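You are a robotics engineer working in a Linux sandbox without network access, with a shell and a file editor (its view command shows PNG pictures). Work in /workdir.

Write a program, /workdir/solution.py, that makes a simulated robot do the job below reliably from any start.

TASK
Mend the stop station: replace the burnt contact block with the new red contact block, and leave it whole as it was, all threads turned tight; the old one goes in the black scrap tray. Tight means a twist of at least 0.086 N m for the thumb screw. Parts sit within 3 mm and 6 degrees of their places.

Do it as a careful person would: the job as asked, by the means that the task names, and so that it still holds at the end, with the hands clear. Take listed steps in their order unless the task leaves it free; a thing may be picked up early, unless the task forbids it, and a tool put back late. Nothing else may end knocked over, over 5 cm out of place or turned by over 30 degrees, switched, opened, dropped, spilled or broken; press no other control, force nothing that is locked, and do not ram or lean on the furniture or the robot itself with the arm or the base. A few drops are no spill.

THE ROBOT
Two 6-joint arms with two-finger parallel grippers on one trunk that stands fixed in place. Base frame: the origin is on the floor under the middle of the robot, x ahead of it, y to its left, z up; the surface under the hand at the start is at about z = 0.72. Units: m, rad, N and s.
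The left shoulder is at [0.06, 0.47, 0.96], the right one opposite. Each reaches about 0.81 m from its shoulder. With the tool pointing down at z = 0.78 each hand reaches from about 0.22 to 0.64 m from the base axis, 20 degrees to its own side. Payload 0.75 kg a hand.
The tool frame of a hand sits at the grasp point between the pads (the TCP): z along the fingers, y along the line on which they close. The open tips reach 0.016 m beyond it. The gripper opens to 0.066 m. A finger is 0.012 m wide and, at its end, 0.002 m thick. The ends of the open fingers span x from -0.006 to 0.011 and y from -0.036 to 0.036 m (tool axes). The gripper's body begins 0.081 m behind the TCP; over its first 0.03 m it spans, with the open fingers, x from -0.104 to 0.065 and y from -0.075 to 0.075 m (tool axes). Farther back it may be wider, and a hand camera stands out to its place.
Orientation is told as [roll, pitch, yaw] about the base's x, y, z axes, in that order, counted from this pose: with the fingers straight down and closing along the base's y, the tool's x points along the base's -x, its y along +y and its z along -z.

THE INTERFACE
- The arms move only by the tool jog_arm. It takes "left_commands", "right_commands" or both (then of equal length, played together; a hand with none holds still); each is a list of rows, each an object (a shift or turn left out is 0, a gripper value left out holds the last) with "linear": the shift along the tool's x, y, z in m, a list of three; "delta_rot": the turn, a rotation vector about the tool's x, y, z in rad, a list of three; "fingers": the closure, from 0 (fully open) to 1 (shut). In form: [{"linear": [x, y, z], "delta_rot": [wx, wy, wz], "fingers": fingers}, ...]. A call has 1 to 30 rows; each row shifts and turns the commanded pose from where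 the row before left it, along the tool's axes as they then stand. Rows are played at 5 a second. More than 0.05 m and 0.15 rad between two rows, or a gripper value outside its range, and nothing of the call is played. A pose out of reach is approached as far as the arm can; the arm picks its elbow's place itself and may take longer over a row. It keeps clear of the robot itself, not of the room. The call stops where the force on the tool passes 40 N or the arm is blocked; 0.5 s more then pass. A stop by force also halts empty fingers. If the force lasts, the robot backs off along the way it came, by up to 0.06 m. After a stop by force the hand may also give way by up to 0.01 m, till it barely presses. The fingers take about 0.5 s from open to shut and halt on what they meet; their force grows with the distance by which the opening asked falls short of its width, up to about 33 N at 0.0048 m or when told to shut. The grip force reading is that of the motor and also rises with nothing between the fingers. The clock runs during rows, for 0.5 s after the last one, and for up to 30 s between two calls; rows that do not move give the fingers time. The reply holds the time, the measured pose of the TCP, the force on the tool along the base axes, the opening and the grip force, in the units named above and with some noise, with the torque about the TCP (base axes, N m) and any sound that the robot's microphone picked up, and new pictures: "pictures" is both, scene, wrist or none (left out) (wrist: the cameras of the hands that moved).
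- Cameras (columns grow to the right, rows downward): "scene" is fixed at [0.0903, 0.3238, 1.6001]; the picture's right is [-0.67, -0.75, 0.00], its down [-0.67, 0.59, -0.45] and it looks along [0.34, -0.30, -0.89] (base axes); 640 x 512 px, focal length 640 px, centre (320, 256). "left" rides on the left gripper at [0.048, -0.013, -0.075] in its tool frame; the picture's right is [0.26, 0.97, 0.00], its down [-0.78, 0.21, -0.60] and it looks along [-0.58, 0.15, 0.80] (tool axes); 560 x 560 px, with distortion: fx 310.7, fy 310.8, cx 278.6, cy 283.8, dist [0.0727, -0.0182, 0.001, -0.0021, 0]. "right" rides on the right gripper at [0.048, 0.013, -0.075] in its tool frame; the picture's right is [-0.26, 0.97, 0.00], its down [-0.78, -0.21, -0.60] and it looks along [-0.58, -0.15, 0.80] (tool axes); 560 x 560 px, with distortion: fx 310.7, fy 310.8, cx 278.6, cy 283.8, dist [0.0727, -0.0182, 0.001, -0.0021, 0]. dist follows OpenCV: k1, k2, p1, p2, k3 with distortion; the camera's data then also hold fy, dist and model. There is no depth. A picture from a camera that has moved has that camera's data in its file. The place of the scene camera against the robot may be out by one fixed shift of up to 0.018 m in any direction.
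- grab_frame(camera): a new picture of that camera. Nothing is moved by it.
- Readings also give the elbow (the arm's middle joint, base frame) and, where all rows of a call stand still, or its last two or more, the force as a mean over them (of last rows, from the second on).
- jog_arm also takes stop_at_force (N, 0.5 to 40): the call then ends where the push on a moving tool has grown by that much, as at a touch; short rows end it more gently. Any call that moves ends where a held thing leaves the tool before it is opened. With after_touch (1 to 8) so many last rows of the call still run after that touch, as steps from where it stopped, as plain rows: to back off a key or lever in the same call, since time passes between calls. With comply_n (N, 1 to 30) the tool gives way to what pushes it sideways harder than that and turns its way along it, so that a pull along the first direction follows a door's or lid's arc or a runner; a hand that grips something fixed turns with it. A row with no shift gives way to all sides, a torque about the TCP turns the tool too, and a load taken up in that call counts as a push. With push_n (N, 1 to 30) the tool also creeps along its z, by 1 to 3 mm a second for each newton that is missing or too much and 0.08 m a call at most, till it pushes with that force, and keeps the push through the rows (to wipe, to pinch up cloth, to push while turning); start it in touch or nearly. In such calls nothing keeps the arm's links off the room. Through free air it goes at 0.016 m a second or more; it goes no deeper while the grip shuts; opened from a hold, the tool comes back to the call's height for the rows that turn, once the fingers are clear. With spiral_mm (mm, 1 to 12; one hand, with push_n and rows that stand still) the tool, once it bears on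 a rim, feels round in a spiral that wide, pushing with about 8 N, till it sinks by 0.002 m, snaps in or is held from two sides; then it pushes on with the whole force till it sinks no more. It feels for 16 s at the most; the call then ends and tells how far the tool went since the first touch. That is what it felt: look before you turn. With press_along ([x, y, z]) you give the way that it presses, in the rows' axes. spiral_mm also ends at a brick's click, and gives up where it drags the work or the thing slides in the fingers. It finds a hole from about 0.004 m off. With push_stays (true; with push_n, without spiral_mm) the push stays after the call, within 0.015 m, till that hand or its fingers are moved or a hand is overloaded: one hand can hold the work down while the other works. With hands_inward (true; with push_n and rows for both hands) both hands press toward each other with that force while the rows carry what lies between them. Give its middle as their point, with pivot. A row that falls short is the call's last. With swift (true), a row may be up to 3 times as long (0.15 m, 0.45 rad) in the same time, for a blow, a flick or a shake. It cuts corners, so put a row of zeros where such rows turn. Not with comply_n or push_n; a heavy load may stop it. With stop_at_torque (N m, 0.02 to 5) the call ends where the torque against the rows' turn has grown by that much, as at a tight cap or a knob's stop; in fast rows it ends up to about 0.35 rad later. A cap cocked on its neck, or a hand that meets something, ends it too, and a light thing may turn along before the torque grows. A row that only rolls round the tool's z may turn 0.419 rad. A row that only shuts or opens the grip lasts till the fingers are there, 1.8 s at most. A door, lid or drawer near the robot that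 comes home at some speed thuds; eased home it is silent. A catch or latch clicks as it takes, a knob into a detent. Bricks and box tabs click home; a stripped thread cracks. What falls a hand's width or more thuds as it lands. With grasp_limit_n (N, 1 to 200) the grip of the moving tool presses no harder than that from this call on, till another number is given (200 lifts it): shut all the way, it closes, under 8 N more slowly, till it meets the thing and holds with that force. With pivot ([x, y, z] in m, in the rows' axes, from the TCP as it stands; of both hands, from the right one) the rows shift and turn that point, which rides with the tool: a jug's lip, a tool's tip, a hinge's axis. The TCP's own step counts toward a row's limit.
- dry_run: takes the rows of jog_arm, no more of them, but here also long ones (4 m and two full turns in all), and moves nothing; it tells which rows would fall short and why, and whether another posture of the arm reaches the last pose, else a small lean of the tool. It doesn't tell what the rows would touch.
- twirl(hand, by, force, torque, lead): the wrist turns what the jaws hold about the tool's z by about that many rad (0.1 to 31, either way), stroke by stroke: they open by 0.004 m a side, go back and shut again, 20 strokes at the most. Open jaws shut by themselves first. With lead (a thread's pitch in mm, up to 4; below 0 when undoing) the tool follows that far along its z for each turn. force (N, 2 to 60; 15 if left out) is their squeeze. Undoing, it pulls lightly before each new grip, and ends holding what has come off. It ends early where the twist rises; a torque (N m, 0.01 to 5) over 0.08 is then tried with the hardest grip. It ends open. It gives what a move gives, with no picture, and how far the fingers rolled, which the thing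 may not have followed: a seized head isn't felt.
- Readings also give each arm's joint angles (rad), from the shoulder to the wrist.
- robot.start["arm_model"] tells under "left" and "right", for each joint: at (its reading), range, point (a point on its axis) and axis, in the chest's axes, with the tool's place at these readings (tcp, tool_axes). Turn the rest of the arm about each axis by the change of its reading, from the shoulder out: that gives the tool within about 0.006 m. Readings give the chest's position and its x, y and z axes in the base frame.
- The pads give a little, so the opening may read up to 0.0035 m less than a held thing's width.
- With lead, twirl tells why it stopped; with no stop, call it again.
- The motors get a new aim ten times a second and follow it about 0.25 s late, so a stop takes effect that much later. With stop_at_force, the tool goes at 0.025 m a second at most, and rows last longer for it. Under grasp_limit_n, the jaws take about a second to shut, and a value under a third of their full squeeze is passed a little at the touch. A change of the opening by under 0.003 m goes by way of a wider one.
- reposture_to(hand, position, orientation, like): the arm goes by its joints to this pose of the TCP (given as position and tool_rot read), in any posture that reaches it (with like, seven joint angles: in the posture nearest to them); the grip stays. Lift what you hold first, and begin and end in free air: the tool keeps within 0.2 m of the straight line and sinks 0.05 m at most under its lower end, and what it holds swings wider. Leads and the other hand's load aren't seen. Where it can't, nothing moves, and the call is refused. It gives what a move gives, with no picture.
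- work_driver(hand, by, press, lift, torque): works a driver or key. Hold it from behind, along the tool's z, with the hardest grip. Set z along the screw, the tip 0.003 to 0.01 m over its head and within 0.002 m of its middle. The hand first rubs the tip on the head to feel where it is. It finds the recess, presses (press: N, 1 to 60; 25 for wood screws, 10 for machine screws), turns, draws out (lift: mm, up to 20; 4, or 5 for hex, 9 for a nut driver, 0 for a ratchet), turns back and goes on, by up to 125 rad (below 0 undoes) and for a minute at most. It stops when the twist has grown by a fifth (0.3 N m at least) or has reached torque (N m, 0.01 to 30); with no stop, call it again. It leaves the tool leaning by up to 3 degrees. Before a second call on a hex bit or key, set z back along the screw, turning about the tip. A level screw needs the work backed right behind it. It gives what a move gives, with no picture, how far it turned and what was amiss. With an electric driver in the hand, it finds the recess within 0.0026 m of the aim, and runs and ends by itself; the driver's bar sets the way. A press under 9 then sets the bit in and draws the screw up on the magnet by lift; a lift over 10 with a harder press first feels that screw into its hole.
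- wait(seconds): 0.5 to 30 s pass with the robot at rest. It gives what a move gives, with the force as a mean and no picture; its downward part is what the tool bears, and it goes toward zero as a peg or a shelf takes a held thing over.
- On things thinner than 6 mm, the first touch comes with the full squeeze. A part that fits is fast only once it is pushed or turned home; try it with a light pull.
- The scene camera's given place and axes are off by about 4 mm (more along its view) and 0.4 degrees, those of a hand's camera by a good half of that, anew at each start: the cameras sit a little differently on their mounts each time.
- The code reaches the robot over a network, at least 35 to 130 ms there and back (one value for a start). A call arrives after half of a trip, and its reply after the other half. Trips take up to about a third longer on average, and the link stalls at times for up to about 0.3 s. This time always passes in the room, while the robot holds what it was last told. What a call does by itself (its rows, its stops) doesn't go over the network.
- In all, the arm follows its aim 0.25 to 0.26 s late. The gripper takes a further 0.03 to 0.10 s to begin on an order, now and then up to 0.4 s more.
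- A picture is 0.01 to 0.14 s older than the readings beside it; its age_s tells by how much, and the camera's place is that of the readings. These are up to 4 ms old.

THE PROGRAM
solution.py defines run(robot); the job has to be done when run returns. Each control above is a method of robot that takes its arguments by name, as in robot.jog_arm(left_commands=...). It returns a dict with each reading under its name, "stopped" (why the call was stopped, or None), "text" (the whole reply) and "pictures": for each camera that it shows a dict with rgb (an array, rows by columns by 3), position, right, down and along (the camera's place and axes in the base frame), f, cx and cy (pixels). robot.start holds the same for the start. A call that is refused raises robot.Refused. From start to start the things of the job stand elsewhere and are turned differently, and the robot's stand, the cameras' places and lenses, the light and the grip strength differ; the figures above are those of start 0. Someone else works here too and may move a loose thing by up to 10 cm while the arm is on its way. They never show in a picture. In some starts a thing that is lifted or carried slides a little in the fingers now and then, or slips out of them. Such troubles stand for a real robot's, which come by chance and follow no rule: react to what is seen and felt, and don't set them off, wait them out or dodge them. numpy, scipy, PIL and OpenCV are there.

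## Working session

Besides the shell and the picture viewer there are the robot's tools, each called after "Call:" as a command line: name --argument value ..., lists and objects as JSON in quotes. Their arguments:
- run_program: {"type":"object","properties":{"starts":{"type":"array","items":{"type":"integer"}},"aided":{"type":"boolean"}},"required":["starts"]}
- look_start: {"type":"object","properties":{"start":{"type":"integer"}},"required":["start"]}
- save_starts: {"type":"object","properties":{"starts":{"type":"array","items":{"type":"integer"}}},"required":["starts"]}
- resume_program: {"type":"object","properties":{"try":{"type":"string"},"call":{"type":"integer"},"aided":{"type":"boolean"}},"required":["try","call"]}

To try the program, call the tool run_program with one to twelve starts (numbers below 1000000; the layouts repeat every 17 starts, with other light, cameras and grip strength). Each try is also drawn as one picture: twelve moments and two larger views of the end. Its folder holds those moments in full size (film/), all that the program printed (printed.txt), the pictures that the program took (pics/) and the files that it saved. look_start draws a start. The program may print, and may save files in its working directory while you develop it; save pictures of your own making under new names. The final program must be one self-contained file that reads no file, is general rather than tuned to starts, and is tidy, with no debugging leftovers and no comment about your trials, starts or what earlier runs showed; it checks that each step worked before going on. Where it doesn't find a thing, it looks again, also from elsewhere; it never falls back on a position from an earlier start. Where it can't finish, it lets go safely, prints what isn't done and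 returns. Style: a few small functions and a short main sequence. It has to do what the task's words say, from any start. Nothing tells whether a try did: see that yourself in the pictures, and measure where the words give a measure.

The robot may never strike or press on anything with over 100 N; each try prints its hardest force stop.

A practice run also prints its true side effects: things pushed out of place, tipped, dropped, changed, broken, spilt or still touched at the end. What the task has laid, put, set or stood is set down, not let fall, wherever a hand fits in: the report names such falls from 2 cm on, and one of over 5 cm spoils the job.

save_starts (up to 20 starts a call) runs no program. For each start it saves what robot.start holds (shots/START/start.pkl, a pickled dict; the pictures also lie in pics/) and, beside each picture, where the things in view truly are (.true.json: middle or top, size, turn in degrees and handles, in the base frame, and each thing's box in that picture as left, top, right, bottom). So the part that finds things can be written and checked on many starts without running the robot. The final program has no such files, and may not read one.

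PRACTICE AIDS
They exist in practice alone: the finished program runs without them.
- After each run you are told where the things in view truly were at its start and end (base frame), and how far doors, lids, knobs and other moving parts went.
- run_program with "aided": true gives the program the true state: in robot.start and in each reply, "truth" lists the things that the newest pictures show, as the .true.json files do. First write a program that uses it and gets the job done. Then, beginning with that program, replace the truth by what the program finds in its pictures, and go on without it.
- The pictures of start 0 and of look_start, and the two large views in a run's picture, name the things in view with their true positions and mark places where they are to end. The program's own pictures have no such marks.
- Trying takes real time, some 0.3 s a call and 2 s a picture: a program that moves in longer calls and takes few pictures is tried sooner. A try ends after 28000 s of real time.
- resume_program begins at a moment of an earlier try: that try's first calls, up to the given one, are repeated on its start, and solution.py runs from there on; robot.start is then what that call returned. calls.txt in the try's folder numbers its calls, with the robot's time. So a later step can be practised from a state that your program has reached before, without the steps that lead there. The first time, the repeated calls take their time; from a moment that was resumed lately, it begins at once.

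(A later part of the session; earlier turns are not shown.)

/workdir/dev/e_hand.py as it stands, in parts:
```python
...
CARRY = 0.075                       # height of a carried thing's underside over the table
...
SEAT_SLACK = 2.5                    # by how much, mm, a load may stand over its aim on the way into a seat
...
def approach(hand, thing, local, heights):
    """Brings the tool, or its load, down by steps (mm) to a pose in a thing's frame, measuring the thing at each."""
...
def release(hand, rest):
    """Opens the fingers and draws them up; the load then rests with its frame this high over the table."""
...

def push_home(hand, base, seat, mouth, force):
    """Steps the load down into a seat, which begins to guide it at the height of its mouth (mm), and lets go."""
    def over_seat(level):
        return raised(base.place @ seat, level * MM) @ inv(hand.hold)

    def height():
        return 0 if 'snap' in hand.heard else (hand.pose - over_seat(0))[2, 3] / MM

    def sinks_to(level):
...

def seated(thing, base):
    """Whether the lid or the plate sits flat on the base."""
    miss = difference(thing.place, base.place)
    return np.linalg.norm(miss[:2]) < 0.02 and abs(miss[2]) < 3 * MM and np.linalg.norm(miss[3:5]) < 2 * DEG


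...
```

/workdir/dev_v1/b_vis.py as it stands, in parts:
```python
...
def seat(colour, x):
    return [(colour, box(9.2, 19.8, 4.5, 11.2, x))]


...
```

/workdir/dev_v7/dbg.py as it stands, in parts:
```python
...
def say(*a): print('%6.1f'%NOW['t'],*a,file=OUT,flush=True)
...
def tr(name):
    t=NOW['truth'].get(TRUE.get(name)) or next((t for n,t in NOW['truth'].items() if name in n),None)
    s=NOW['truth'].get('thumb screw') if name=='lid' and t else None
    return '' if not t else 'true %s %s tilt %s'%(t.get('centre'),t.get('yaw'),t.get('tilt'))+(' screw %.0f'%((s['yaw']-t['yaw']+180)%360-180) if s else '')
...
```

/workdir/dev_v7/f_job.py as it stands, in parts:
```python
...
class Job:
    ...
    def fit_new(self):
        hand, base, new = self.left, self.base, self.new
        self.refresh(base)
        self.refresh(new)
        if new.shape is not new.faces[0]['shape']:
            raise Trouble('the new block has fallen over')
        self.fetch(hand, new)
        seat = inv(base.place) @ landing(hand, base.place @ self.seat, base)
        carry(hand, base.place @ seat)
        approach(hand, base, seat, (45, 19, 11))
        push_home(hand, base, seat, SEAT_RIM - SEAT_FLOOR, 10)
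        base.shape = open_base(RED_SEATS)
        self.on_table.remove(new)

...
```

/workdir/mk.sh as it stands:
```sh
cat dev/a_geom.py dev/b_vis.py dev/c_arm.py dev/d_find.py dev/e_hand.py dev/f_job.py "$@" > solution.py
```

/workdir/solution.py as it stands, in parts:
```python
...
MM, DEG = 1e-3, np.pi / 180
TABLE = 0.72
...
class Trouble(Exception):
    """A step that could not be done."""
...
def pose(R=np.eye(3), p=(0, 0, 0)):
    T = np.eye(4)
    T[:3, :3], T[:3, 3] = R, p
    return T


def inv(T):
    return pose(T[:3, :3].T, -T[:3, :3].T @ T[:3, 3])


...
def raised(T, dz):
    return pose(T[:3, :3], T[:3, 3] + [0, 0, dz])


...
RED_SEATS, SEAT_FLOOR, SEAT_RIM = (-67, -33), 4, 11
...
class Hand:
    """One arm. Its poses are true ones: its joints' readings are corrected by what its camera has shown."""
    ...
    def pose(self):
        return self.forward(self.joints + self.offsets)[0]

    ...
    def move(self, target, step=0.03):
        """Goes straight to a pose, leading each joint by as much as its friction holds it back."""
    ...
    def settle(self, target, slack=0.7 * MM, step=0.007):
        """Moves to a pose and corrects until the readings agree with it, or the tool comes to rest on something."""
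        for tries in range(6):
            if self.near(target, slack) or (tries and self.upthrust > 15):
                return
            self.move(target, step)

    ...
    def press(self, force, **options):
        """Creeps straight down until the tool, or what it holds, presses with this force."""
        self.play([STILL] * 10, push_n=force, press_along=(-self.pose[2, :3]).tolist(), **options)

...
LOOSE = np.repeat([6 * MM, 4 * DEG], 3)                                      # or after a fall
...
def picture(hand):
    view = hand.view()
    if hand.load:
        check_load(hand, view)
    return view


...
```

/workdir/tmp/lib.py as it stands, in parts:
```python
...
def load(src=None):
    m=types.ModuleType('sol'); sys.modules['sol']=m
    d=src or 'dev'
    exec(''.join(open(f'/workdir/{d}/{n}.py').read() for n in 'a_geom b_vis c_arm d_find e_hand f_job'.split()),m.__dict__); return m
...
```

```bash
cd /workdir; awk '/INJECT/,/STEP 14/' runs/062_start1038/log.txt | cut -c1-170 | tail -62; echo ======; awk '/INJECT/,/STEP 15/' runs/062_start1066/log.txt | cut -c1-170 | tail -88
```

```text
 966.3     move [-0.4  0.4 -0.5  0.2 -0.   0.1] [-2.7, 3.9, 3.7]
 967.3     move [-0.3  0.1 -0.4  0.1  0.1  0.1] [-3.5, 3.2, 2.9]
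 968.6     move [ 0.4 -0.2  0.6 -0.1 -0.2  0.1] [0.2, -1.1, 6.1]
 970.0     ! left snap 
 970.0     move [ 0.3  0.   1.2 -0.1 -0.1 -0. ] [-6.2, 8.7, 8.4]
 971.2     move [ 0.4 -0.1  2.6 -0.1 -0.1 -0. ] [-6.7, 8.5, 13.8]
 972.5     move [ 0.5 -0.2  2.5 -0.1  0.   0.2] [-9.3, 11.3, 19.8]
 974.1     move [ 0.4 -0.5  2.5  0.1 -0.2  0.1] [-5.4, 8.3, 23.8]
 975.8     move [ 0.6 -0.5  3.6 -0.1 -0.2 -0. ] [-4.6, 6.6, 31.8]
 977.2     move [ 0.8 -0.5  3.5 -0.4  0.  -0.2] [-10.9, 12.8, 35.6]
 978.1     ! left  stopped in row 2 (left hand): the force on the tool passed its limit at 40 N (the readings are from after the 
 978.1 TROUBLE the left hand was stopped in row 2 (left hand): the force on the tool passed its limit at 40 N (the readings are from after the stop); the commanded pose i
 985.9   held 92 l new block 0.79 kept gap 13.1 true [0.329, 0.131, 0.783] -76.0 tilt 0
 985.9   spot 92 base 0  true [0.343, 0.074, 0.785] -76.0 tilt 0
 985.9 TROUBLE the base is not where it was | gaps (0.0131, 0.0227)
 985.9   look 92 l base 0.13 [0. 0. 0. 0. 0. 0.] at [0.341 0.068 0.721] -76 true [0.343, 0.074, 0.785] -76.0 tilt 0
1009.1   spot 93 base 0  true [0.327, 0.411, 1.027] -90.0 tilt 1
1014.0   spot 94 base 0  true [0.327, 0.411, 1.027] -90.0 tilt 1
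1019.8   spot 95 base 0  true [0.327, 0.411, 1.027] -90.0 tilt 1
1032.2   spot scene base 0  true [0.327, 0.411, 1.027] -90.0 tilt 1
1040.8   held 96 l new block 0.93 [ 3.  -2.5 -2.7  3.5  2.8 -0.9] gap 13.2 true [0.309, 0.095, 0.953] -149.0 tilt 7
1040.8   spot 96 base 0  true [0.26, 0.065, 0.952] -149.0 tilt 7
1045.3   held 97 l new block 0.79 kept gap 13.2 true [0.458, 0.136, 0.952] -132.0 tilt 6
1045.3   spot 97 base 0  true [0.419, 0.093, 0.952] -132.0 tilt 6
1049.2     ! left pop, thud, thud 
1050.1   held 98 l new block 0.99 [-3.2  2.9  2.5 -4.9 -3.6  0.8] gap 13.2 true [0.417, 0.325, 0.956] -114.0 tilt 5
1050.1   spot 98 base 0  true [0.404, 0.13, 0.741] -127.0 tilt 0
1053.4   held 99 l new block 0.97 kept gap 13.2 true [0.277, 0.316, 0.957] -129.0 tilt 5
1053.4   spot 99 base 0  true [0.404, 0.13, 0.741] -127.0 tilt 0
1057.3   held 100 l new block 0.99 kept gap 13.2 true [0.282, 0.505, 0.954] -84.0 tilt 11
1057.3   spot 100 base 0  true [0.404, 0.13, 0.741] -127.0 tilt 0
1063.1   spot 101 base 0  true [0.404, 0.13, 0.741] -127.0 tilt 0
1067.1   spot 102 base 0  true [0.404, 0.13, 0.741] -127.0 tilt 0
1067.1 TROUBLE the base is nowhere to be seen | gaps (0.0131, 0.0227)
1077.8   spot 103 base 0.8147327412807138 (array([0.395, 0.125, 0.72 ]), -127) true [0.404, 0.13, 0.741] -127.0 tilt 0
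1099.4   held 104 l new block 0.91 kept gap 13.1 true [0.44, 0.175, 0.783] -128.0 tilt 1
1099.4   look 104 l base 0.97 [ 0.6  0.   0.3 -0.2  0.   0.6] at [0.396 0.125 0.721] -127 true [0.404, 0.13, 0.741] -127.0 tilt 0
1102.0   held 105 l new block 0.91 kept gap 13.1 true [0.44, 0.176, 0.758] -127.0 tilt 1
1102.0   look 105 l base 0.96 [ 0.1  0.1 -0.3  0.   0.1 -0. ] at [0.396 0.126 0.721] -127 true [0.404, 0.13, 0.741] -127.0 tilt 0
1105.8   held 106 l new block 0.88 kept gap 13.1 true [0.439, 0.176, 0.75] -128.0 tilt 1
1105.8   look 106 l base 0.95 [ 0.   0.2 -0.   0.1  0.  -0. ] at [0.396 0.126 0.721] -127 true [0.404, 0.13, 0.741] -127.0 tilt 0
1105.8 INJECT false jam: seat 4.5 mm too low, snap told late
1114.8     move [ 0.9  0.1  1.1 -0.  -0.1 -0. ] [-0.8, 1.9, 2.1]
1116.4     move [-0.6  0.2 -0.7  0.   0.2  0. ] [0.4, 0.5, 3.5]
1117.7     move [-0.3 -0.3 -0.4 -0.   0.1  0. ] [-1.9, 2.0, 3.7]
1118.9     move [ 0.2 -0.1  0.   0.  -0.  -0.1] [-2.2, 1.8, 2.5]
1120.0     move [-0.4  0.2 -0.4 -0.   0.1  0.1] [-4.7, 4.6, 3.4]
1121.4     move [ 0.4 -0.3 -0.4  0.   0.2  0.1] [-9.3, 7.4, 4.0]
1122.8     move [ 0.6 -0.2  0.9  0.3 -0.1 -0.2] [5.2, -3.1, -0.1]
1125.7     ! left snap 
1125.7     move [ 0.9 -0.1  1.2 -0.2 -0.2 -0.2] [1.4, -2.1, 11.5]
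1127.1     move [ 1.  -0.2  2.7 -0.2 -0.3 -0.2] [-5.3, 3.8, 14.0]
1128.0     move [ 1.  -0.3  2.6 -0.2 -0.3 -0.2] [-10.5, 9.4, 15.2]
1129.2     move [ 1.2 -0.4  2.5 -0.  -0.3 -0.2] [-11.5, 9.8, 18.5]
1131.3     move [ 1.3 -0.5  2.4 -0.3 -0.2 -0.1] [-0.1, 0.6, 24.3]
1132.5     move [ 1.4 -0.6  3.9 -0.3 -0.2 -0.1] [-6.3, 5.2, 26.2]
1134.3     move [ 1.8 -1.   3.6 -0.2 -0.4 -0. ] [-3.5, 2.8, 32.6]
1135.8     move [ 1.9 -1.1  3.6 -0.3 -0.3 -0. ] [-8.5, 7.3, 34.2]
1137.4     move [ 2.1 -1.2  3.2 -0.4 -0.5 -0. ] [-10.5, 8.0, 37.2]
1141.9     move [ 0.1 -0.2 -2.1  0.1  0.1 -0.1] [-3.2, 3.5, 17.8]
1144.5   press left 10 [-0.1  0.   0.1  0.  -0.  -0. ] [-0.8, 0.8, 13.4] z 4.0
1147.2 STEP 14 fit_plate [] real 983 cpu 33
======
 901.7     move [-0.   1.1 -2.  -0.1  0.2  0.2] [1.5, -2.7, 1.6]
 902.8     move [-0.1  0.4 -2.7  0.   0.1  0.2] [6.1, -5.4, -1.4]
 904.0     move [ 0.6  3.8 -2.1  0.2  0.6  0.7] [6.6, -6.3, -3.4]
 905.1     move [-0.1  1.7 -2.1  0.   0.1  0.4] [7.9, -7.1, -5.0]
 906.3     move [-2.2  2.7 -2.   0.4  0.6  0.1] [6.2, -4.6, -5.4]
 907.6     move [-2.7  2.9 -2.5  0.6  0.7 -0.1] [7.3, -5.9, -6.9]
 909.0     move [-3.3  1.  -1.2  0.2  0.7  0.2] [3.9, -5.4, -7.0]
 909.0 TROUBLE the new block jams on its way in | gaps (0.013, 0.0229)
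 916.9   held 89 l new block 0.88 kept gap 13.0 true [0.404, 0.198, 0.783] 72.0 tilt 1
 916.9   look 89 l base 0.98 [ 0.4  0.9  0.   0.1 -0.   0. ] at [0.391 0.136 0.72 ] -108 true [0.387, 0.144, 0.741] -108.0 tilt 0
 920.4   held 90 l new block 0.93 kept gap 13.0 true [0.406, 0.198, 0.759] 72.0 tilt 1
 920.4   look 90 l base 0.96 [ 0.1 -0.2  0.1 -0.2 -0.  -0.1] at [0.391 0.136 0.72 ] -108 true [0.387, 0.144, 0.741] -108.0 tilt 0
 925.0   held 91 l new block 0.92 kept gap 13.0 true [0.405, 0.199, 0.75] 71.0 tilt 1
 925.0   look 91 l base 0.97 [-0.2 -0.1 -0.1  0.   0.   0. ] at [0.391 0.136 0.72 ] -108 true [0.387, 0.144, 0.741] -108.0 tilt 0
 925.0 INJECT offset (0, 4.5)
 930.1     move [-0.4 -0.9  0.1 -0.2  0.  -0.2] [2.2, -2.9, 3.9]
 931.6     move [-0.7  0.1 -0.  -0.   0.2  0.3] [-5.8, 5.5, 2.6]
 932.8     move [ 0.7 -1.   0.3 -0.1 -0.2  0.1] [-1.2, 1.2, 3.5]
 934.4     move [ 1.6 -1.2  1.6 -0.3 -0.5  0. ] [-1.2, 2.3, 5.3]
 935.3     move [ 1.6 -1.1  3.  -0.3 -0.5  0. ] [-4.7, 4.1, 10.0]
 936.7     move [ 1.6 -1.3  2.8 -0.1 -0.2 -0.2] [-5.1, 4.0, 12.3]
 938.2     move [ 1.7 -1.6  2.5 -0.2 -0.4 -0.3] [1.6, -1.5, 14.5]
 939.8     move [ 1.9 -1.5  2.2 -0.2 -0.4 -0.1] [2.7, -1.0, 15.4]
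 941.1     move [ 2.4 -1.1  2.5 -0.5 -0.4  0.3] [-1.7, 2.1, 17.7]
 942.5     move [ 2.3 -0.8  2.1 -0.4 -0.3  0.3] [2.1, 0.3, 19.2]
 943.8     move [ 3.1 -0.7  1.4 -0.3 -0.5  0.2] [5.7, -2.3, 19.7]
 946.4   press left 10 [-1.9  0.9  0.2  0.4  0.5  0. ] [8.0, -4.9, 13.4] z 6.3
 949.5 STEP 14 fit_plate [] real 820 cpu 17
 957.7   look 92 l plate 1.00 [ 0.   0.2 -0.3 -0.1  0.  -0. ] at [0.386 0.529 0.686] -153 true [0.382, 0.526, 0.727] -153.0 tilt 0
 959.7   look 93 l plate 1.00 [-0.1 -0.3 -0.1  0.   0.1  0.1] at [0.386 0.529 0.686] -153 true [0.382, 0.526, 0.727] -153.0 tilt 0
 962.8   look 94 l plate 0.93 [ 0.3  0.1 -0.2  0.  -0.2  0. ] at [0.386 0.529 0.686] -153 true [0.382, 0.526, 0.727] -153.0 tilt 0
 964.0   grasp left plate gap 55.0 off [-0.8 -0.   0.4  0.2 -0.1  0.4] lean 0
 968.5   held 95 l plate 1.00 [ 0.4  0.8 -0.5  0.3  0.   0.1] gap 55.0 true [0.383, 0.527, 0.803] -153.0 tilt 0
 977.1   held 96 l plate 0.96 kept gap 55.0 true [0.384, 0.136, 0.81] -108.0 tilt 0
 977.1   look 96 l base 0.93 [-0.7  0.4  0.4 -0.  -0.1  0.4] at [0.39  0.136 0.721] -107 true [0.386, 0.144, 0.741] -108.0 tilt 0
 980.9   held 97 l plate 1.00 kept gap 55.0 true [0.383, 0.135, 0.774] -107.0 tilt 1
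 980.9   look 97 l base 1.00 [0. 0. 0. 0. 0. 0.] at [0.39  0.136 0.721] -107 true [0.386, 0.144, 0.741] -108.0 tilt 0
 987.4     move [-0.4 -0.  -0.9 -0.3 -0.2  0. ] [2.4, -3.4, 3.0]
 988.7     move [-1.2  0.9 -0.8 -0.1  0.  -0.1] [-6.6, 6.8, 1.6]
 989.6     move [-0.3  0.4 -0.7  0.1  0.2  0. ] [-8.1, 8.9, 1.0]
 991.0     move [ 0.2 -0.4  1.1 -0.1 -0.1  0. ] [3.0, -1.9, 2.5]
 992.2     move [ 0.3 -0.6  0.9 -0.1 -0.1 -0. ] [1.1, -0.7, 3.2]
 993.5     move [-0.3  0.1  1.3  0.1  0.2 -0. ] [-0.8, 0.6, 6.7]
 994.7     move [-0.2  0.2  1.7  0.1  0.2 -0. ] [-3.8, 2.1, 8.4]
 996.0     move [ 0.6 -0.7  1.2 -0.  -0.3 -0.1] [-2.3, 1.8, 11.8]
 998.6   press left 4 [ 0.  0.  0. -0.  0. -0.] [-1.2, 0.7, 8.6] z 1.2
1003.5   look 98 l plate 1.00 [-1.3  2.3  0.9  2.2  1.5  0.1] at [0.389 0.138 0.722] -107 true [0.384, 0.136, 0.763] -108.0 tilt 2
1003.5 TROUBLE the plate does not sit flat on the base | gaps (0.0663, 0.0229)
1011.5   look 99 l plate 1.00 [ 0.1 -0.  -0.1 -0.1 -0.1 -0. ] at [0.39  0.138 0.722] -107 true [0.384, 0.136, 0.763] -108.0 tilt 2
1013.7   look 100 l plate 1.00 [ 0.1 -0.1 -0.1  0.   0.   0. ] at [0.39  0.138 0.722] -107 true [0.384, 0.136, 0.763] -108.0 tilt 2
1021.8   look 101 l plate 1.00 [-0.1 -0.6 -0.1  0.   0.1 -0. ] at [0.389 0.137 0.722] -107 true [0.384, 0.135, 0.763] -108.0 tilt 2
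1023.0   grasp left plate gap 55.1 off [-0.3 -0.4 -0.2 -0.1  0.1 -0.4] lean 0
1027.3   held 102 l plate 0.95 [ 0.4  0.4 -0.1  0.3  0.1  0.1] gap 55.1 true [0.383, 0.136, 0.806] -108.0 tilt 2
1029.8   held 103 l plate 0.97 kept gap 55.1 true [0.384, 0.135, 0.812] -108.0 tilt 1
1029.8   look 103 l base 0.97 [-0.9  1.6 -0.2  0.1  0.1  0.1] at [0.389 0.138 0.72 ] -107 true [0.385, 0.146, 0.741] -107.0 tilt 0
1034.5   held 104 l plate 1.00 kept gap 55.1 true [0.383, 0.137, 0.775] -108.0 tilt 1
1034.5   look 104 l base 1.00 [0. 0. 0. 0. 0. 0.] at [0.389 0.138 0.72 ] -107 true [0.385, 0.146, 0.741] -107.0 tilt 0
1038.2     move [-1.1  0.6 -1.7  0.2  0.3 -0.2] [-7.6, 8.3, 1.5]
1040.0     move [-0.2  0.9 -0.1  0.2  0.1  0.1] [1.2, -0.4, -2.4]
1042.7     move [ 0.2 -0.3 -0.   0.1 -0.2  0.4] [-0.5, 1.8, 4.7]
1044.3     move [-0.4 -0.2 -1.3  0.   0.1 -0.1] [0.9, -1.8, 3.8]
1046.2     move [-0.2  0.2 -0.   0.2  0.1 -0.1] [0.9, -0.7, 0.6]
1048.8     move [ 0.3 -0.3  0.8 -0.1 -0.2 -0.1] [-3.8, 3.4, 7.8]
1050.1     move [ 0.5 -0.6  0.5  0.1 -0.1 -0.1] [-6.3, 7.4, 8.0]
1051.9     move [ 0.4 -0.7  1.4 -0.1 -0.3 -0.1] [-4.1, 5.1, 11.9]
1054.4   press left 4 [-0.1 -0.   0.   0.   0.1 -0.1] [-2.8, 2.8, 9.8] z 1.2
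1058.7   look 105 l plate 1.00 [-0.7  1.7  0.7  2.   0.9  0. ] at [0.389 0.139 0.722] -108 true [0.383, 0.137, 0.763] -108.0 tilt 2
1058.7 TROUBLE the plate does not sit flat on the base | gaps (0.0662, 0.0229)
1066.8   look 106 l plate 1.00 [-0.3  0.  -0.1 -0.1 -0.  -0. ] at [0.388 0.139 0.722] -108 true [0.383, 0.137, 0.763] -108.0 tilt 2
1069.0   look 107 l plate 1.00 [ 0.1 -0.1  0.1  0.1  0.1  0.1] at [0.389 0.139 0.722] -107 true [0.383, 0.137, 0.763] -108.0 tilt 2
1074.7   look 108 l plate 1.00 [ 0.  -0.   0.   0.   0.2 -0.1] at [0.389 0.139 0.722] -108 true [0.383, 0.137, 0.763] -108.0 tilt 2
1075.9   grasp left plate gap 55.3 off [ 0.4  0.5 -0.2  0.3 -0.1 -0.2] lean 0
1080.2   held 109 l plate 0.95 kept gap 55.3 true [0.382, 0.137, 0.806] -108.0 tilt 3
1082.7   held 110 l plate 0.96 kept gap 55.3 true [0.382, 0.137, 0.81] -107.0 tilt 0
1082.7   look 110 l base 0.98 [-1.1  1.   0.1 -0.  -0.1 -0.1] at [0.388 0.139 0.72 ] -107 true [0.384, 0.147, 0.741] -107.0 tilt 0
1085.5   held 111 l plate 1.00 kept gap 55.3 true [0.38, 0.139, 0.774] -107.0 tilt 0
1085.5   look 111 l base 1.00 [0. 0. 0. 0. 0. 0.] at [0.388 0.139 0.72 ] -107 true [0.384, 0.147, 0.741] -107.0 tilt 0
1092.7     move [-0.2  0.2 -0.2 -0.   0.1 -0. ] [-7.5, 8.4, 2.5]
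1093.8     move [ 0.9 -0.3  0.6 -0.1 -0.3  0.4] [-2.1, 3.2, 2.7]
1095.2     move [ 0.5 -0.2 -0.6 -0.1  0.  -0.1] [-2.7, 2.2, 1.3]
1096.2     move [ 0.4 -0.1  0.8 -0.1  0.  -0.1] [1.5, -1.7, 2.0]
1097.9     move [-0.5  0.4 -0.6  0.1 -0.3 -0.1] [-0.8, 1.3, 3.7]
1099.5     move [ 0.1  0.2  0.6 -0.1  0.2  0.1] [-6.6, 5.1, 5.9]
1101.4     move [ 0.6 -0.4  1.2 -0.1 -0.1  0. ] [0.2, -1.1, 9.3]
1102.8     move [ 0.9 -0.3  1.3 -0.3 -0.4  0. ] [1.7, -2.3, 9.9]
1105.3   press left 4 [ 0.   0.1 -0.2 -0.  -0.  -0.1] [-0.7, 1.0, 7.5] z 1.0
1110.0   look 112 l plate 1.00 [-1.3  2.4  0.8  2.   0.6  0.1] at [0.388 0.141 0.722] -107 true [0.382, 0.139, 0.763] -107.0 tilt 2
1110.0 STEP 15 fit_lid [] real 958 cpu 19
```

```bash
cd /workdir; export OMP_NUM_THREADS=1; grep -n "snap" runs/062_start1066/log.txt; python3 - <<'E'
s=open('dev/e_hand.py').read()
a=s.index('def push_home'); b=s.index('def seated')
new='''def push_home(hand, base, seat, mouth, force, snaps=False):
    """Steps the load down into a seat, which begins to guide it at the height of its mouth (mm), and lets go."""
    def over_seat(level):
        return raised(base.place @ seat, level * MM) @ inv(hand.hold)

    def height():
        return (hand.pose - over_seat(0))[2, 3] / MM

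    def home():
        return 'snap' in hand.heard if snaps else height() < SEAT_SLACK

    def sinks_to(level):
        if hand.upthrust < 24:
            hand.move(over_seat(level), 0.001)
        return home() or height() < level + SEAT_SLACK

    hand.heard = ''
    hand.settle(over_seat(mouth + 4), 0.5 * MM, 0.004)
    if all(any(sinks_to(level) for _ in range(4)) for level in np.arange(mouth + 2.5, -0.6, -1.5)):
        hand.press(force)
    if not home():
        free = height() + 2
        for _ in range(10):                             # the push is eased off by steps, as the load may yet slip in
            if not home() and height() < free:
                hand.move(raised(hand.pose, 2.5 * MM), 0.001)
        if not home():
            raise Trouble(f'the {hand.load.name} jams on its way in')
        hand.press(force)
    release(hand, seat[2, 3])


def hangs_on(hand, base, seat):
    """Whether the base has come up with the block that the hand carries."""
    share, place = fit(picture(hand), base.shape, hand.pose @ hand.hold @ inv(seat), LOOSE)
    return share > 0.55 and place[2, 3] > TABLE + CARRY / 2


'''
s=s[:a]+new+s[b:]
open('dev/e_hand.py','w').write(s)
s=open('dev/f_job.py').read()
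s=s.replace('''        approach(hand, base, seat, (45, 19, 11))
        push_home(hand, base, seat, SEAT_RIM - SEAT_FLOOR, 10)
''','''        loose = not hangs_on(hand, base, seat)
        if loose:
            approach(hand, base, seat, (45, 19, 11))
        push_home(hand, base, seat, SEAT_RIM - SEAT_FLOOR, 10, snaps=loose)
''')
open('dev/f_job.py','w').write(s)
E
cat > tmp/opt.py <<'E'

_ph=push_home
INJ={'n':0}
STOP=16
_fit=fit
_ho=hangs_on
def hangs_on(hand,base,seat):
    global fit
    def f2(*a):
        r=_fit(*a); NOW['hf']=r; return r
    fit=f2
    try: r=_ho(hand,base,seat)
    finally: fit=_fit
    say('  hangs_on',r,'%.2f z %.3f'%(NOW['hf'][0],NOW['hf'][1][2,3]),tr('base')); return r
def push_home(hand,base,seat,mouth,force,snaps=False):
    if not snaps or INJ['n']>=3: return _ph(hand,base,seat,mouth,force,snaps)
    k=INJ['n']; INJ['n']+=1
    kind=int(abs(hand.robot.start['right_position'][0])*1e4)%2
    if k>=kind:
        say('INJECT unheard snap')
        note=Hand.note
        def n2(self,reply):
            r=note(self,reply); self.heard=''; return r
        Hand.note=n2
        try: return _ph(hand,base,seat,mouth,force,snaps)
        finally: Hand.note=note
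    say('INJECT offset')
    return _ph(hand,base,seat@pose(p=[0,4.5e-3,0]),mouth,force,snaps)
E
sh mk.sh dev/dbg.py tmp/opt.py; python3 -c "import ast;ast.parse(open('solution.py').read())"
```

```text
(no output)
```

Call:
run_program --starts '[1066,1032,1038,350]' --aided true

```text
start 1066: the program ran to its end; ended at 1078 s after 599 calls; force stops 4, the hardest at 40 N; side effects: station lid is still touched; picture: runs/063_start1066/film.png
truly, at the start (base frame, m): stop station base middle [0.394, 0.137, 0.741], turned -107.0 degrees; stop station lid middle [0.391, 0.129, 0.764], turned -107.0 degrees; red contact block middle [0.36, -0.038, 0.735], turned 74.0 degrees; red button head middle [0.406, 0.177, 0.789], turned -107.0 degrees; green button head middle [0.391, 0.129, 0.784], turned -107.0 degrees; blue button head middle [0.376, 0.081, 0.784], turned -107.0 degrees; thumb screw middle [0.395, 0.227, 0.762], turned -107.0 degrees; thumb screw middle [0.444, 0.212, 0.762], turned -107.0 degrees; thumb screw middle [0.338, 0.046, 0.762], turned -107.0 degrees; thumb screw middle [0.388, 0.03, 0.762], turned -107.0 degrees; black scrap tray top [0.461, -0.104, 0.724], turned -112.0 degrees; screw stand middle [0.42, 0.295, 0.744], turned -90.0 degrees; black scrap tray middle [0.461, -0.104, 0.732], turned -112.0 degrees; circuit board middle [0.58, 0.23, 0.729], turned -86.0 degrees; test button middle [0.592, 0.06, 0.772], slid to -0.0 (shut 0.0, open 0.004); flash button middle [0.592, 0.01, 0.772], slid to -0.0 (shut 0.0, open 0.004)
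truly, at the end (base frame, m): stop station base middle [0.427, 0.153, 0.849], turned -102.0 degrees; stop station lid middle [0.433, 0.138, 0.873], turned -102.0 degrees; red button head middle [0.451, 0.181, 0.905], turned -102.0 degrees; green button head middle [0.439, 0.134, 0.891], turned -102.0 degrees; blue button head middle [0.428, 0.086, 0.883], turned -102.0 degrees; thumb screw middle [0.428, 0.233, 0.896], turned -111.0 degrees; thumb screw middle [0.477, 0.226, 0.879], turned -108.0 degrees; thumb screw middle [0.389, 0.051, 0.863], turned -112.0 degrees; thumb screw middle [0.438, 0.043, 0.846], turned -110.0 degrees; burnt contact block middle [0.463, -0.101, 0.739], turned 132.0 degrees; black scrap tray top [0.461, -0.104, 0.724], turned -112.0 degrees; test button middle [0.592, 0.06, 0.772], slid to -0.0 (shut 0.0, open 0.004); screw stand middle [0.42, 0.295, 0.744], turned -90.0 degrees; flash button middle [0.592, 0.01, 0.772], slid to -0.0 (shut 0.0, open 0.004); black scrap tray middle [0.461, -0.104, 0.732], turned -112.0 degrees
truly, parts that move: test button slides from 0 (shut) to 4 (open) mm: -0 at the start, -0 to -0 on the way, -0 at the end; flash button slides from 0 (shut) to 4 (open) mm: -0 at the start, -0 to -0 on the way, -0 at the end; tester lid clamp turns from 0 (shut) to 90 (open) degrees: 90 at the start, 90 to 90 on the way, 90 at the end; tester lid turns from 0 (shut) to 100 (open) degrees: -0 at the start, -0 to -0 on the way, -0 at the end; sprung pin bed slides from 0 (shut) to 1 (open) mm: -0 at the start, -0 to -0 on the way, -0 at the end
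Trouble: the new block jams on its way in
Trouble: the lid jams on its way in
Trouble: the base is not where it was
Trouble: the left hand was stopped in row 6 (left hand): the force on the tool passed its limit at 40 N (the readings are from after the stop); the commanded pose is now the measured one
Trouble: the left hand was stopped in row 3 (left hand): the force on the tool passed its limit at 40 N (the readings are from after the stop); the commanded pose is now the measured one
Trouble: the left hand was stopped in row 3 (left hand): the force on the tool passed its limit at 40 N (the readings are from after the stop); the commanded pose is now the measured one
Trouble: the left hand was stopped in row 3 (left hand): the force on the tool passed its limit at 40 N (the readings are from after the stop); the commanded pose is now the measured one
Not done: put the lid back; tighten a screw; tighten a screw; tighten a screw; tighten a screw; slide the station back

start 1032: the program ran to its end; ended at 1082 s after 605 calls; force stops 0; side effects: none; picture: runs/063_start1032/film.png
truly, at the start (base frame, m): stop station base middle [0.394, 0.137, 0.741], turned -107.0 degrees; stop station lid middle [0.391, 0.129, 0.764], turned -107.0 degrees; red contact block middle [0.36, -0.038, 0.735], turned 74.0 degrees; red button head middle [0.406, 0.177, 0.789], turned -107.0 degrees; green button head middle [0.391, 0.129, 0.784], turned -107.0 degrees; blue button head middle [0.376, 0.081, 0.784], turned -107.0 degrees; thumb screw middle [0.395, 0.227, 0.762], turned -107.0 degrees; thumb screw middle [0.444, 0.212, 0.762], turned -107.0 degrees; thumb screw middle [0.338, 0.046, 0.762], turned -107.0 degrees; thumb screw middle [0.388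, 0.03, 0.762], turned -107.0 degrees; black scrap tray top [0.461, -0.104, 0.724], turned -112.0 degrees; screw stand middle [0.42, 0.295, 0.744], turned -90.0 degrees; circuit board middle [0.58, 0.23, 0.729], turned -86.0 degrees; test button middle [0.592, 0.06, 0.772], slid to -0.0 (shut 0.0, open 0.004); flash button middle [0.592, 0.01, 0.772], slid to -0.0 (shut 0.0, open 0.004); battery pack middle [0.62, 0.35, 0.731], turned -80.0 degrees
truly, at the end (base frame, m): stop station base middle [0.381, 0.143, 0.741], turned -111.0 degrees; stop station lid middle [0.377, 0.135, 0.764], turned -111.0 degrees; red button head middle [0.395, 0.181, 0.789], turned -111.0 degrees; green button head middle [0.377, 0.135, 0.784], turned -111.0 degrees; blue button head middle [0.36, 0.088, 0.784], turned -111.0 degrees; thumb screw middle [0.435, 0.215, 0.767], turned -119.0 degrees; thumb screw middle [0.32, 0.055, 0.767], turned -118.0 degrees; thumb screw middle [0.368, 0.037, 0.767], turned -115.0 degrees; burnt contact block middle [0.464, -0.101, 0.739], turned -48.0 degrees; black scrap tray top [0.461, -0.104, 0.724], turned -112.0 degrees; screw stand middle [0.42, 0.295, 0.744], turned -90.0 degrees; test button middle [0.592, 0.06, 0.772], slid to -0.0 (shut 0.0, open 0.004); circuit board middle [0.58, 0.23, 0.729], turned -86.0 degrees; flash button middle [0.592, 0.01, 0.772], slid to -0.0 (shut 0.0, open 0.004); black scrap tray middle [0.461, -0.104, 0.732], turned -112.0 degrees; hex key middle [0.655, 0.19, 0.722], turned -85.0 degrees
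truly, parts that move: test button slides from 0 (shut) to 4 (open) mm: -0 at the start, -0 to -0 on the way, -0 at the end; flash button slides from 0 (shut) to 4 (open) mm: -0 at the start, -0 to -0 on the way, -0 at the end; tester lid clamp turns from 0 (shut) to 90 (open) degrees: 90 at the start, 90 to 90 on the way, 90 at the end; tester lid turns from 0 (shut) to 100 (open) degrees: -0 at the start, -0 to -0 on the way, -0 at the end; sprung pin bed slides from 0 (shut) to 1 (open) mm: -0 at the start, -0 to -0 on the way, -0 at the end
Trouble: the new block jams on its way in
Not done: tighten a screw; tighten a screw; tighten a screw; tighten a screw; slide the station back

start 1038: the program ran to its end; ended at 1134 s after 627 calls; force stops 0; side effects: none; picture: runs/063_start1038/film.png
truly, at the start (base frame, m): stop station base middle [0.351, 0.075, 0.741], turned -73.0 degrees; stop station lid middle [0.353, 0.066, 0.764], turned -73.0 degrees; red contact block middle [0.461, 0.065, 0.735], turned -133.0 degrees; red button head middle [0.339, 0.114, 0.789], turned -73.0 degrees; green button head middle [0.353, 0.066, 0.784], turned -73.0 degrees; blue button head middle [0.368, 0.018, 0.784], turned -73.0 degrees; thumb screw middle [0.301, 0.15, 0.762], turned -73.0 degrees; thumb screw middle [0.351, 0.165, 0.762], turned -73.0 degrees; thumb screw middle [0.355, -0.032, 0.762], turned -73.0 degrees; thumb screw middle [0.405, -0.018, 0.762], turned -73.0 degrees; black scrap tray top [0.41, -0.149, 0.724], turned -157.0 degrees; black scrap tray middle [0.41, -0.149, 0.732], turned -157.0 degrees; screw stand middle [0.42, 0.245, 0.744], turned -90.0 degrees; flash button middle [0.592, -0.04, 0.772], slid to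 -0.0 (shut 0.0, open 0.004); tester lid clamp middle [0.671, -0.168, 0.817], turned to 90.0 degrees (shut 0.0, open 90.0); test button middle [0.592, 0.01, 0.772], slid to -0.0 (shut 0.0, open 0.004)
truly, at the end (base frame, m): stop station base middle [0.347, 0.074, 0.741], turned -74.0 degrees; stop station lid middle [0.35, 0.065, 0.764], turned -74.0 degrees; red button head middle [0.336, 0.113, 0.789], turned -74.0 degrees; green button head middle [0.35, 0.065, 0.784], turned -74.0 degrees; blue button head middle [0.364, 0.017, 0.784], turned -74.0 degrees; thumb screw middle [0.298, 0.149, 0.767], turned -85.0 degrees; thumb screw middle [0.352, -0.034, 0.767], turned -71.0 degrees; thumb screw middle [0.402, -0.019, 0.767], turned -71.0 degrees; burnt contact block middle [0.411, -0.146, 0.739], turned 133.0 degrees; black scrap tray top [0.411, -0.148, 0.724], turned -157.0 degrees; screw stand middle [0.42, 0.245, 0.744], turned -90.0 degrees; black scrap tray middle [0.411, -0.148, 0.732], turned -157.0 degrees; test button middle [0.592, 0.01, 0.772], slid to -0.0 (shut 0.0, open 0.004); flash button middle [0.592, -0.04, 0.772], slid to -0.0 (shut 0.0, open 0.004); circuit board middle [0.58, 0.18, 0.729], turned -86.0 degrees; hex key middle [0.655, 0.14, 0.722], turned -85.0 degrees
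truly, parts that move: flash button slides from 0 (shut) to 4 (open) mm: -0 at the start, -0 to -0 on the way, -0 at the end; tester lid clamp turns from 0 (shut) to 90 (open) degrees: 90 at the start, 90 to 90 on the way, 90 at the end; test button slides from 0 (shut) to 4 (open) mm: -0 at the start, -0 to -0 on the way, -0 at the end; tester lid turns from 0 (shut) to 100 (open) degrees: -0 at the start, -0 to -0 on the way, -0 at the end
Trouble: the new block jams on its way in
Trouble: the new block jams on its way in
Not done: tighten a screw; tighten a screw; tighten a screw; tighten a screw; slide the station back

start 350: the program ran to its end; ended at 1278 s after 674 calls; force stops 0; side effects: none; picture: runs/063_start350/film.png
truly, at the start (base frame, m): stop station base middle [0.393, 0.01, 0.741], turned -71.0 degrees; stop station lid middle [0.396, 0.001, 0.764], turned -71.0 degrees; red contact block middle [0.259, -0.221, 0.735], turned 104.0 degrees; red button head middle [0.38, 0.048, 0.789], turned -71.0 degrees; green button head middle [0.396, 0.001, 0.784], turned -71.0 degrees; blue button head middle [0.412, -0.046, 0.784], turned -71.0 degrees; thumb screw middle [0.341, 0.083, 0.762], turned -71.0 degrees; thumb screw middle [0.39, 0.099, 0.762], turned -71.0 degrees; thumb screw middle [0.402, -0.097, 0.762], turned -71.0 degrees; thumb screw middle [0.451, -0.081, 0.762], turned -71.0 degrees; black scrap tray top [0.405, -0.192, 0.724], turned -104.0 degrees; tester lid clamp middle [0.621, -0.218, 0.817], turned to 90.0 degrees (shut 0.0, open 90.0); black scrap tray middle [0.405, -0.192, 0.732], turned -104.0 degrees; flash button middle [0.542, -0.09, 0.772], slid to -0.0 (shut 0.0, open 0.004); test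 button middle [0.542, -0.04, 0.772], slid to -0.0 (shut 0.0, open 0.004); tester lid middle [0.678, -0.12, 0.8], turned to -0.0 degrees (shut 0.0, open 100.0)
truly, at the end (base frame, m): stop station lid middle [0.382, 0.014, 0.764], turned -73.0 degrees; red button head middle [0.368, 0.062, 0.789], turned -73.0 degrees; green button head middle [0.382, 0.014, 0.784], turned -73.0 degrees; blue button head middle [0.397, -0.034, 0.784], turned -73.0 degrees; thumb screw middle [0.379, 0.112, 0.767], turned -80.0 degrees; thumb screw middle [0.385, -0.085, 0.767], turned -77.0 degrees; thumb screw middle [0.435, -0.069, 0.767], turned -75.0 degrees; burnt contact block middle [0.407, -0.19, 0.739], turned 129.0 degrees; black scrap tray top [0.405, -0.192, 0.724], turned -104.0 degrees; test button middle [0.542, -0.04, 0.772], slid to -0.0 (shut 0.0, open 0.004); flash button middle [0.542, -0.09, 0.772], slid to -0.0 (shut 0.0, open 0.004); screw stand middle [0.37, 0.195, 0.744], turned -90.0 degrees; circuit board middle [0.53, 0.13, 0.729], turned -86.0 degrees; black scrap tray middle [0.405, -0.192, 0.732], turned -104.0 degrees; hex key middle [0.605, 0.09, 0.722], turned -85.0 degrees; battery pack middle [0.57, 0.25, 0.731], turned -80.0 degrees
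truly, parts that move: tester lid clamp turns from 0 (shut) to 90 (open) degrees: 90 at the start, 90 to 90 on the way, 90 at the end; flash button slides from 0 (shut) to 4 (open) mm: -0 at the start, -0 to -0 on the way, -0 at the end; test button slides from 0 (shut) to 4 (open) mm: -0 at the start, -0 to -0 on the way, -0 at the end; tester lid turns from 0 (shut) to 100 (open) degrees: -0 at the start, -0 to -0 on the way, -0 at the end; sprung pin bed slides from 0 (shut) to 1 (open) mm: -0 at the start, -0 to -0 on the way, -0 at the end
Trouble: the new block jams on its way in
Trouble: the plate is not where it was
Not done: tighten a screw; tighten a screw; tighten a screw; tighten a screw; slide the station back
```

```bash
cd /workdir; for r in runs/063_*; do echo == $r; awk '/STEP 13/,/STEP 14/' $r/log.txt | grep -E "INJECT|hangs_on|TROUBLE|snap|pop|thud|press" | cut -c1-150; grep -E "look .* (burnt|new) block" $r/log.txt | awk '{printf "%s:%s ", $5,$7} END {print ""}'; done
```

```text
== runs/063_start1032
 871.1   hangs_on False 0.07 z 0.802 true [0.382, 0.144, 0.741] -111.0 tilt 0
 882.5 INJECT unheard snap
 898.1     ! left snap 
 900.6   press left 10 [ 0.2 -0.2 -0.3 -0.  -0.3 -0.1] [-4.4, 3.6, 16.6] z 4.2
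 910.5 TROUBLE the new block jams on its way in | gaps (0.0129, 0.0229)
 916.3   hangs_on True 0.88 z 0.793 true [0.382, 0.144, 0.814] -111.0 tilt 0
 942.7   press left 10 [ 0.2 -0.2 -0.5  0.1 -0.1 -0.2] [-5.9, 4.6, 12.9] z 4.3
burnt:0.96 burnt:1.00 burnt:1.00 burnt:1.00 new:0.95 new:0.88 new:0.95 
== runs/063_start1038
 895.9   hangs_on False 0.11 z 0.792 true [0.347, 0.076, 0.741] -74.0 tilt 0
 904.0 INJECT offset
 936.9 TROUBLE the new block jams on its way in | gaps (0.0126, 0.0226)
 943.0   hangs_on False 0.11 z 0.791 true [0.346, 0.076, 0.741] -74.0 tilt 0
 950.5 INJECT unheard snap
 970.1     ! left snap 
 970.1   press left 10 [-0.3  0.1 -1.5  0.  -0.1 -0.1] [-4.1, 6.7, 17.8] z 4.3
 978.3 TROUBLE the new block jams on its way in | gaps (0.0126, 0.0226)
 984.0   hangs_on True 0.90 z 0.794 true [0.347, 0.075, 0.814] -74.0 tilt 0
1007.1   press left 10 [ 0.2  0.3 -0.9 -0.   0.  -0. ] [-2.2, 3.2, 13.1] z 4.5
burnt:0.97 burnt:1.00 burnt:0.88 burnt:0.98 new:0.94 new:0.89 new:0.91 
== runs/063_start1066
 857.1   hangs_on False 0.06 z 0.791 true [0.385, 0.143, 0.741] -108.0 tilt 0
 865.4 INJECT unheard snap
 881.8     ! left snap 
 881.8   press left 10 [ 0.1 -0.3 -1.4  0.2 -0.4  0.1] [-6.2, 4.7, 14.1] z 3.7
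 890.0 TROUBLE the new block jams on its way in | gaps (0.0129, 0.0227)
 895.9   hangs_on True 0.98 z 0.794 true [0.386, 0.144, 0.815] -108.0 tilt 1
 915.1   press left 10 [ 0.7 -0.4 -0.8 -0.  -0.1  0. ] [-10.6, 8.9, 14.4] z 3.7
burnt:1.00 burnt:1.00 burnt:0.80 burnt:0.80 new:0.94 new:0.96 new:0.93 
== runs/063_start350
 976.0   press right 4 [ 0.6  0.9 -3.3  0.2 -0.1 -0. ] [-4.9, -9.8, 6.6] z -0.4
1022.5   hangs_on False 0.05 z 0.795 true [0.38, 0.025, 0.741] -73.0 tilt 0
1030.0 INJECT unheard snap
1046.7     ! left snap 
1049.2   press left 10 [ 0.2 -0.2 -0.1 -0.   0.  -0. ] [-8.7, 10.6, 12.2] z 3.8
1059.1 TROUBLE the new block jams on its way in | gaps (0.0129, 0.0229)
1065.2   hangs_on True 0.85 z 0.791 true [0.378, 0.025, 0.812] -73.0 tilt 1
1089.3   press left 10 [ 0.  -0.4 -1.1  0.1  0.   0. ] [-8.5, 13.0, 9.9] z 3.8
burnt:1.00 burnt:0.77 burnt:0.81 burnt:0.82 new:0.84 new:0.87 new:0.83 new:0.85 new:0.97 new:0.90 new:0.86 
```

```bash
cd /workdir; awk '/STEP 14/,0' runs/063_start1066/log.txt | cut -c1-170 | head -75; echo; echo lid end heights; for f in runs/04[67]*/log.txt runs/05*/log.txt runs/06*/log.txt; do awk '/STEP 15/,/STEP 16/' $f | grep "press left 5" | awk '{printf "%s ", $NF}'; done; echo; echo plate end heights; for f in runs/04[67]*/log.txt runs/05*/log.txt runs/06*/log.txt; do awk '/STEP 14/,/STEP 15/' $f | grep "press left 4" | awk '{printf "%s ", $NF}'; done; echo; grep -l "lid jams" runs/*/printed.txt
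```

```text
 918.8 STEP 14 fit_plate [] real 828 cpu 15
 927.2   look 91 l plate 1.00 [-0.2 -0.  -0.  -0.1 -0.1  0. ] at [0.385 0.528 0.686] -153 true [0.382, 0.525, 0.727] -154.0 tilt 0
 930.2   look 92 l plate 1.00 [ 0.   0.3 -0.2  0.2  0.1  0.1] at [0.385 0.529 0.686] -153 true [0.382, 0.525, 0.727] -154.0 tilt 0
 935.8   look 93 l plate 0.95 [ 0.3 -0.3 -0.4 -0.1 -0.1 -0. ] at [0.385 0.528 0.685] -153 true [0.382, 0.525, 0.727] -154.0 tilt 0
 937.0   grasp left plate gap 54.7 off [-0.4  0.1  0.5 -0.2 -0.   0.2] lean 0
 941.4   held 94 l plate 1.00 [ 0.3  0.5 -0.5  0.2  0.  -0. ] gap 54.7 true [0.381, 0.526, 0.803] -154.0 tilt 0
 950.3   held 95 l plate 0.95 kept gap 54.7 true [0.381, 0.134, 0.811] -108.0 tilt 0
 950.3   look 95 l base 1.00 [-0.3  0.   0.6 -0.1 -0.1 -0.5] at [0.389 0.135 0.721] -108 true [0.385, 0.143, 0.741] -108.0 tilt 0
 953.8   held 96 l plate 1.00 kept gap 54.7 true [0.382, 0.134, 0.775] -109.0 tilt 1
 953.8   look 96 l base 1.00 [0. 0. 0. 0. 0. 0.] at [0.389 0.135 0.721] -108 true [0.385, 0.143, 0.741] -108.0 tilt 0
 962.8     move [-1.8  0.2 -1.  -0.1 -0.1  0. ] [0.7, -0.3, 2.5]
 964.2     move [-1.8  0.2 -0.8  0.2  0.1  0. ] [-7.2, 8.9, 4.2]
 965.4     move [-0.4  0.  -2.8  0.2  0.2  0. ] [-7.4, 7.4, 2.8]
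 967.7     move [ 0.1 -0.4 -1.1  0.2  0.2  0. ] [1.3, -1.3, -4.0]
 968.5     move [ 0.3 -0.6  0.2  0.   0.1  0. ] [8.7, -7.9, -4.3]
 971.6     move [ 0.1  0.5 -1.7 -0.2 -0.4  0.1] [-3.1, 3.1, -1.5]
 972.6     move [-0.2  0.4  0.1 -0.1 -0.   0. ] [-6.2, 7.8, 1.1]
 973.5     move [-0.3  0.4 -0.1  0.   0.1 -0.1] [-7.8, 8.5, 3.7]
 976.1   press left 4 [ 0.7 -0.7  0.  -0.  -0.  -0.2] [-6.3, 6.5, 6.1] z 0.0
 980.3   look 97 l plate 1.00 [-0.3 -0.1  0.1  0.1  0.3  0. ] at [0.389 0.135 0.72 ] -109 true [0.382, 0.134, 0.761] -109.0 tilt 0
 980.3 STEP 15 fit_lid [] real 876 cpu 16
 989.6   look 98 l lid 0.95 [-0.2 -0.3  0.3 -0.   0.   0. ] at [0.39  0.407 0.698] -154 true [0.386, 0.406, 0.742] -154.0 tilt 0 screw -6
 991.8   look 99 l lid 0.92 [ 0.1  0.  -0.4 -0.   0.  -0.1] at [0.39  0.407 0.698] -154 true [0.386, 0.406, 0.742] -154.0 tilt 0 screw -5
 994.9   look 100 l lid 0.91 [-0.3  0.4  0.   0.   0.1 -0. ] at [0.39  0.408 0.698] -154 true [0.386, 0.406, 0.742] -154.0 tilt 0 screw -5
 996.0   grasp left lid gap 29.4 off [-0.1  0.1 -0.8 -0.  -0.2 -0.3] lean 0
1000.6   held 101 l lid 0.92 [ 0.   0.4  0.1 -0.1  0.2 -0.2] gap 29.4 true [0.382, 0.407, 0.815] -154.0 tilt 1 screw -3
1009.7   held 102 l lid 0.87 kept gap 29.4 true [0.467, 0.106, 0.815] -109.0 tilt 1 screw -3
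1009.7   look 102 l base 1.00 [-1.8 -0.  -2.6 -0.4 -0.5  0.1] at [0.387 0.135 0.718] -108 true [0.385, 0.143, 0.741] -108.0 tilt 0
1022.1     move [ 0.2 -2.1 -0.3 -0.4 -0.2 -0.1] [-2.3, 1.6, -0.4]
1023.9     move [ 1.2  0.4 -0.5 -0.4 -0.2 -0.1] [1.4, -0.8, 0.1]
1025.2     move [-0.1  0.9 -0.5  0.1  0.   0.2] [-7.0, 9.5, -0.7]
1026.2     move [ 0.3  0.  -0.9  0.3  0.2  0.1] [-8.5, 9.1, -1.5]
1028.5     move [-0.4 -0.  -3.   0.1  0.   0.1] [6.8, -7.6, -9.1]
1030.1     move [-0.6 -0.2 -0.6 -0.   0.1  0. ] [0.0, -1.3, -9.9]
1033.4     move [-0.2 -0.4  1.3 -0.2  0.   0.2] [-3.2, 2.7, 1.7]
1034.8     move [ 0.1 -0.6  1.7 -0.1 -0.3  0.2] [-1.7, 1.2, 2.8]
1036.1     move [-0.2 -0.4  0.6 -0.  -0.2 -0.2] [-4.9, 5.0, 4.3]
1037.1     move [-0.1 -0.4  2.  -0.  -0.2 -0.2] [-5.1, 4.8, 6.7]
1039.6   press left 5 [ 0.1 -0.1  0.  -0.   0.  -0. ] [-4.4, 5.0, 5.7] z 0.0
1043.4     move [ 0.1  0.4 -2.   0.   0.2  0.1] [1.9, -2.3, -8.9]
1044.5     move [-0.2 -0.  -2.4  0.1  0.1 -0. ] [3.2, -2.7, -10.9]
1045.7     move [-0.3 -0.  -0.5 -0.1 -0.  -0.2] [1.8, -2.5, -10.2]
1045.7 TROUBLE the lid jams on its way in | gaps (0.0294, 0.0227)
1054.8   held 103 l lid 0.89 kept gap 29.4 true [0.465, 0.106, 0.816] -109.0 tilt 0 screw -7
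1054.8   spot 103 base 0  true [0.467, 0.114, 0.788] -108.0 tilt 0
1054.8 TROUBLE the base is not where it was | gaps (0.0294, 0.0227)
1054.8   look 103 l base 0.00 [0. 0. 0. 0. 0. 0.] at [0.387 0.135 0.718] -108 true [0.467, 0.114, 0.788] -108.0 tilt 0
1060.3     ! left  stopped in row 6 (left hand): the force on the tool passed its limit at 40 N (the readings are from after the 
1060.3 TROUBLE the left hand was stopped in row 6 (left hand): the force on the tool passed its limit at 40 N (the readings are from after the stop); the commanded pose i
1067.0     ! left  stopped in row 3 (left hand): the force on the tool passed its limit at 40 N (the readings are from after the 
1067.0 TROUBLE the left hand was stopped in row 3 (left hand): the force on the tool passed its limit at 40 N (the readings are from after the stop); the commanded pose i
1072.3     ! left  stopped in row 3 (left hand): the force on the tool passed its limit at 40 N (the readings are from after the 
1072.3 TROUBLE the left hand was stopped in row 3 (left hand): the force on the tool passed its limit at 40 N (the readings are from after the stop); the commanded pose i
1078.4     ! left  stopped in row 3 (left hand): the force on the tool passed its limit at 40 N (the readings are from after the 
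1078.4 TROUBLE the left hand was stopped in row 3 (left hand): the force on the tool passed its limit at 40 N (the readings are from after the stop); the commanded pose i
1078.4 END real 1003 cpu 17

lid end heights
-0.4 0.1 0.5 -0.1 -0.4 -0.2 0.1 -0.5 -0.1 0.7 -0.5 -0.2 -0.2 -0.5 -0.1 -0.6 -0.8 -0.2 0.0 0.1 -0.2 0.1 -0.2 -0.0 0.0 0.4 -1.2 -0.3 0.2 0.2 -0.7 -0.0 -0.1 0.1 -0.4 -0.3 0.2 -0.0 -0.5 -0.2 -0.3 -0.4 -0.3 -0.0 0.0 0.4 
plate end heights
0.6 0.2 0.8 -0.4 0.2 0.5 0.1 -0.1 0.2 0.9 -0.6 -0.0 0.4 -0.0 0.4 -0.1 -0.6 -0.4 -0.0 -0.1 -0.1 0.3 0.5 0.4 0.2 0.5 -1.5 0.5 -0.3 0.6 -0.2 0.4 0.0 0.4 0.0 -0.8 0.5 0.4 -0.1 0.2 1.2 1.2 1.0 0.1 0.0 0.4 0.0 0.3 
runs/027_start74/printed.txt
runs/030_start129/printed.txt
runs/030_start220/printed.txt
runs/063_start1066/printed.txt
```

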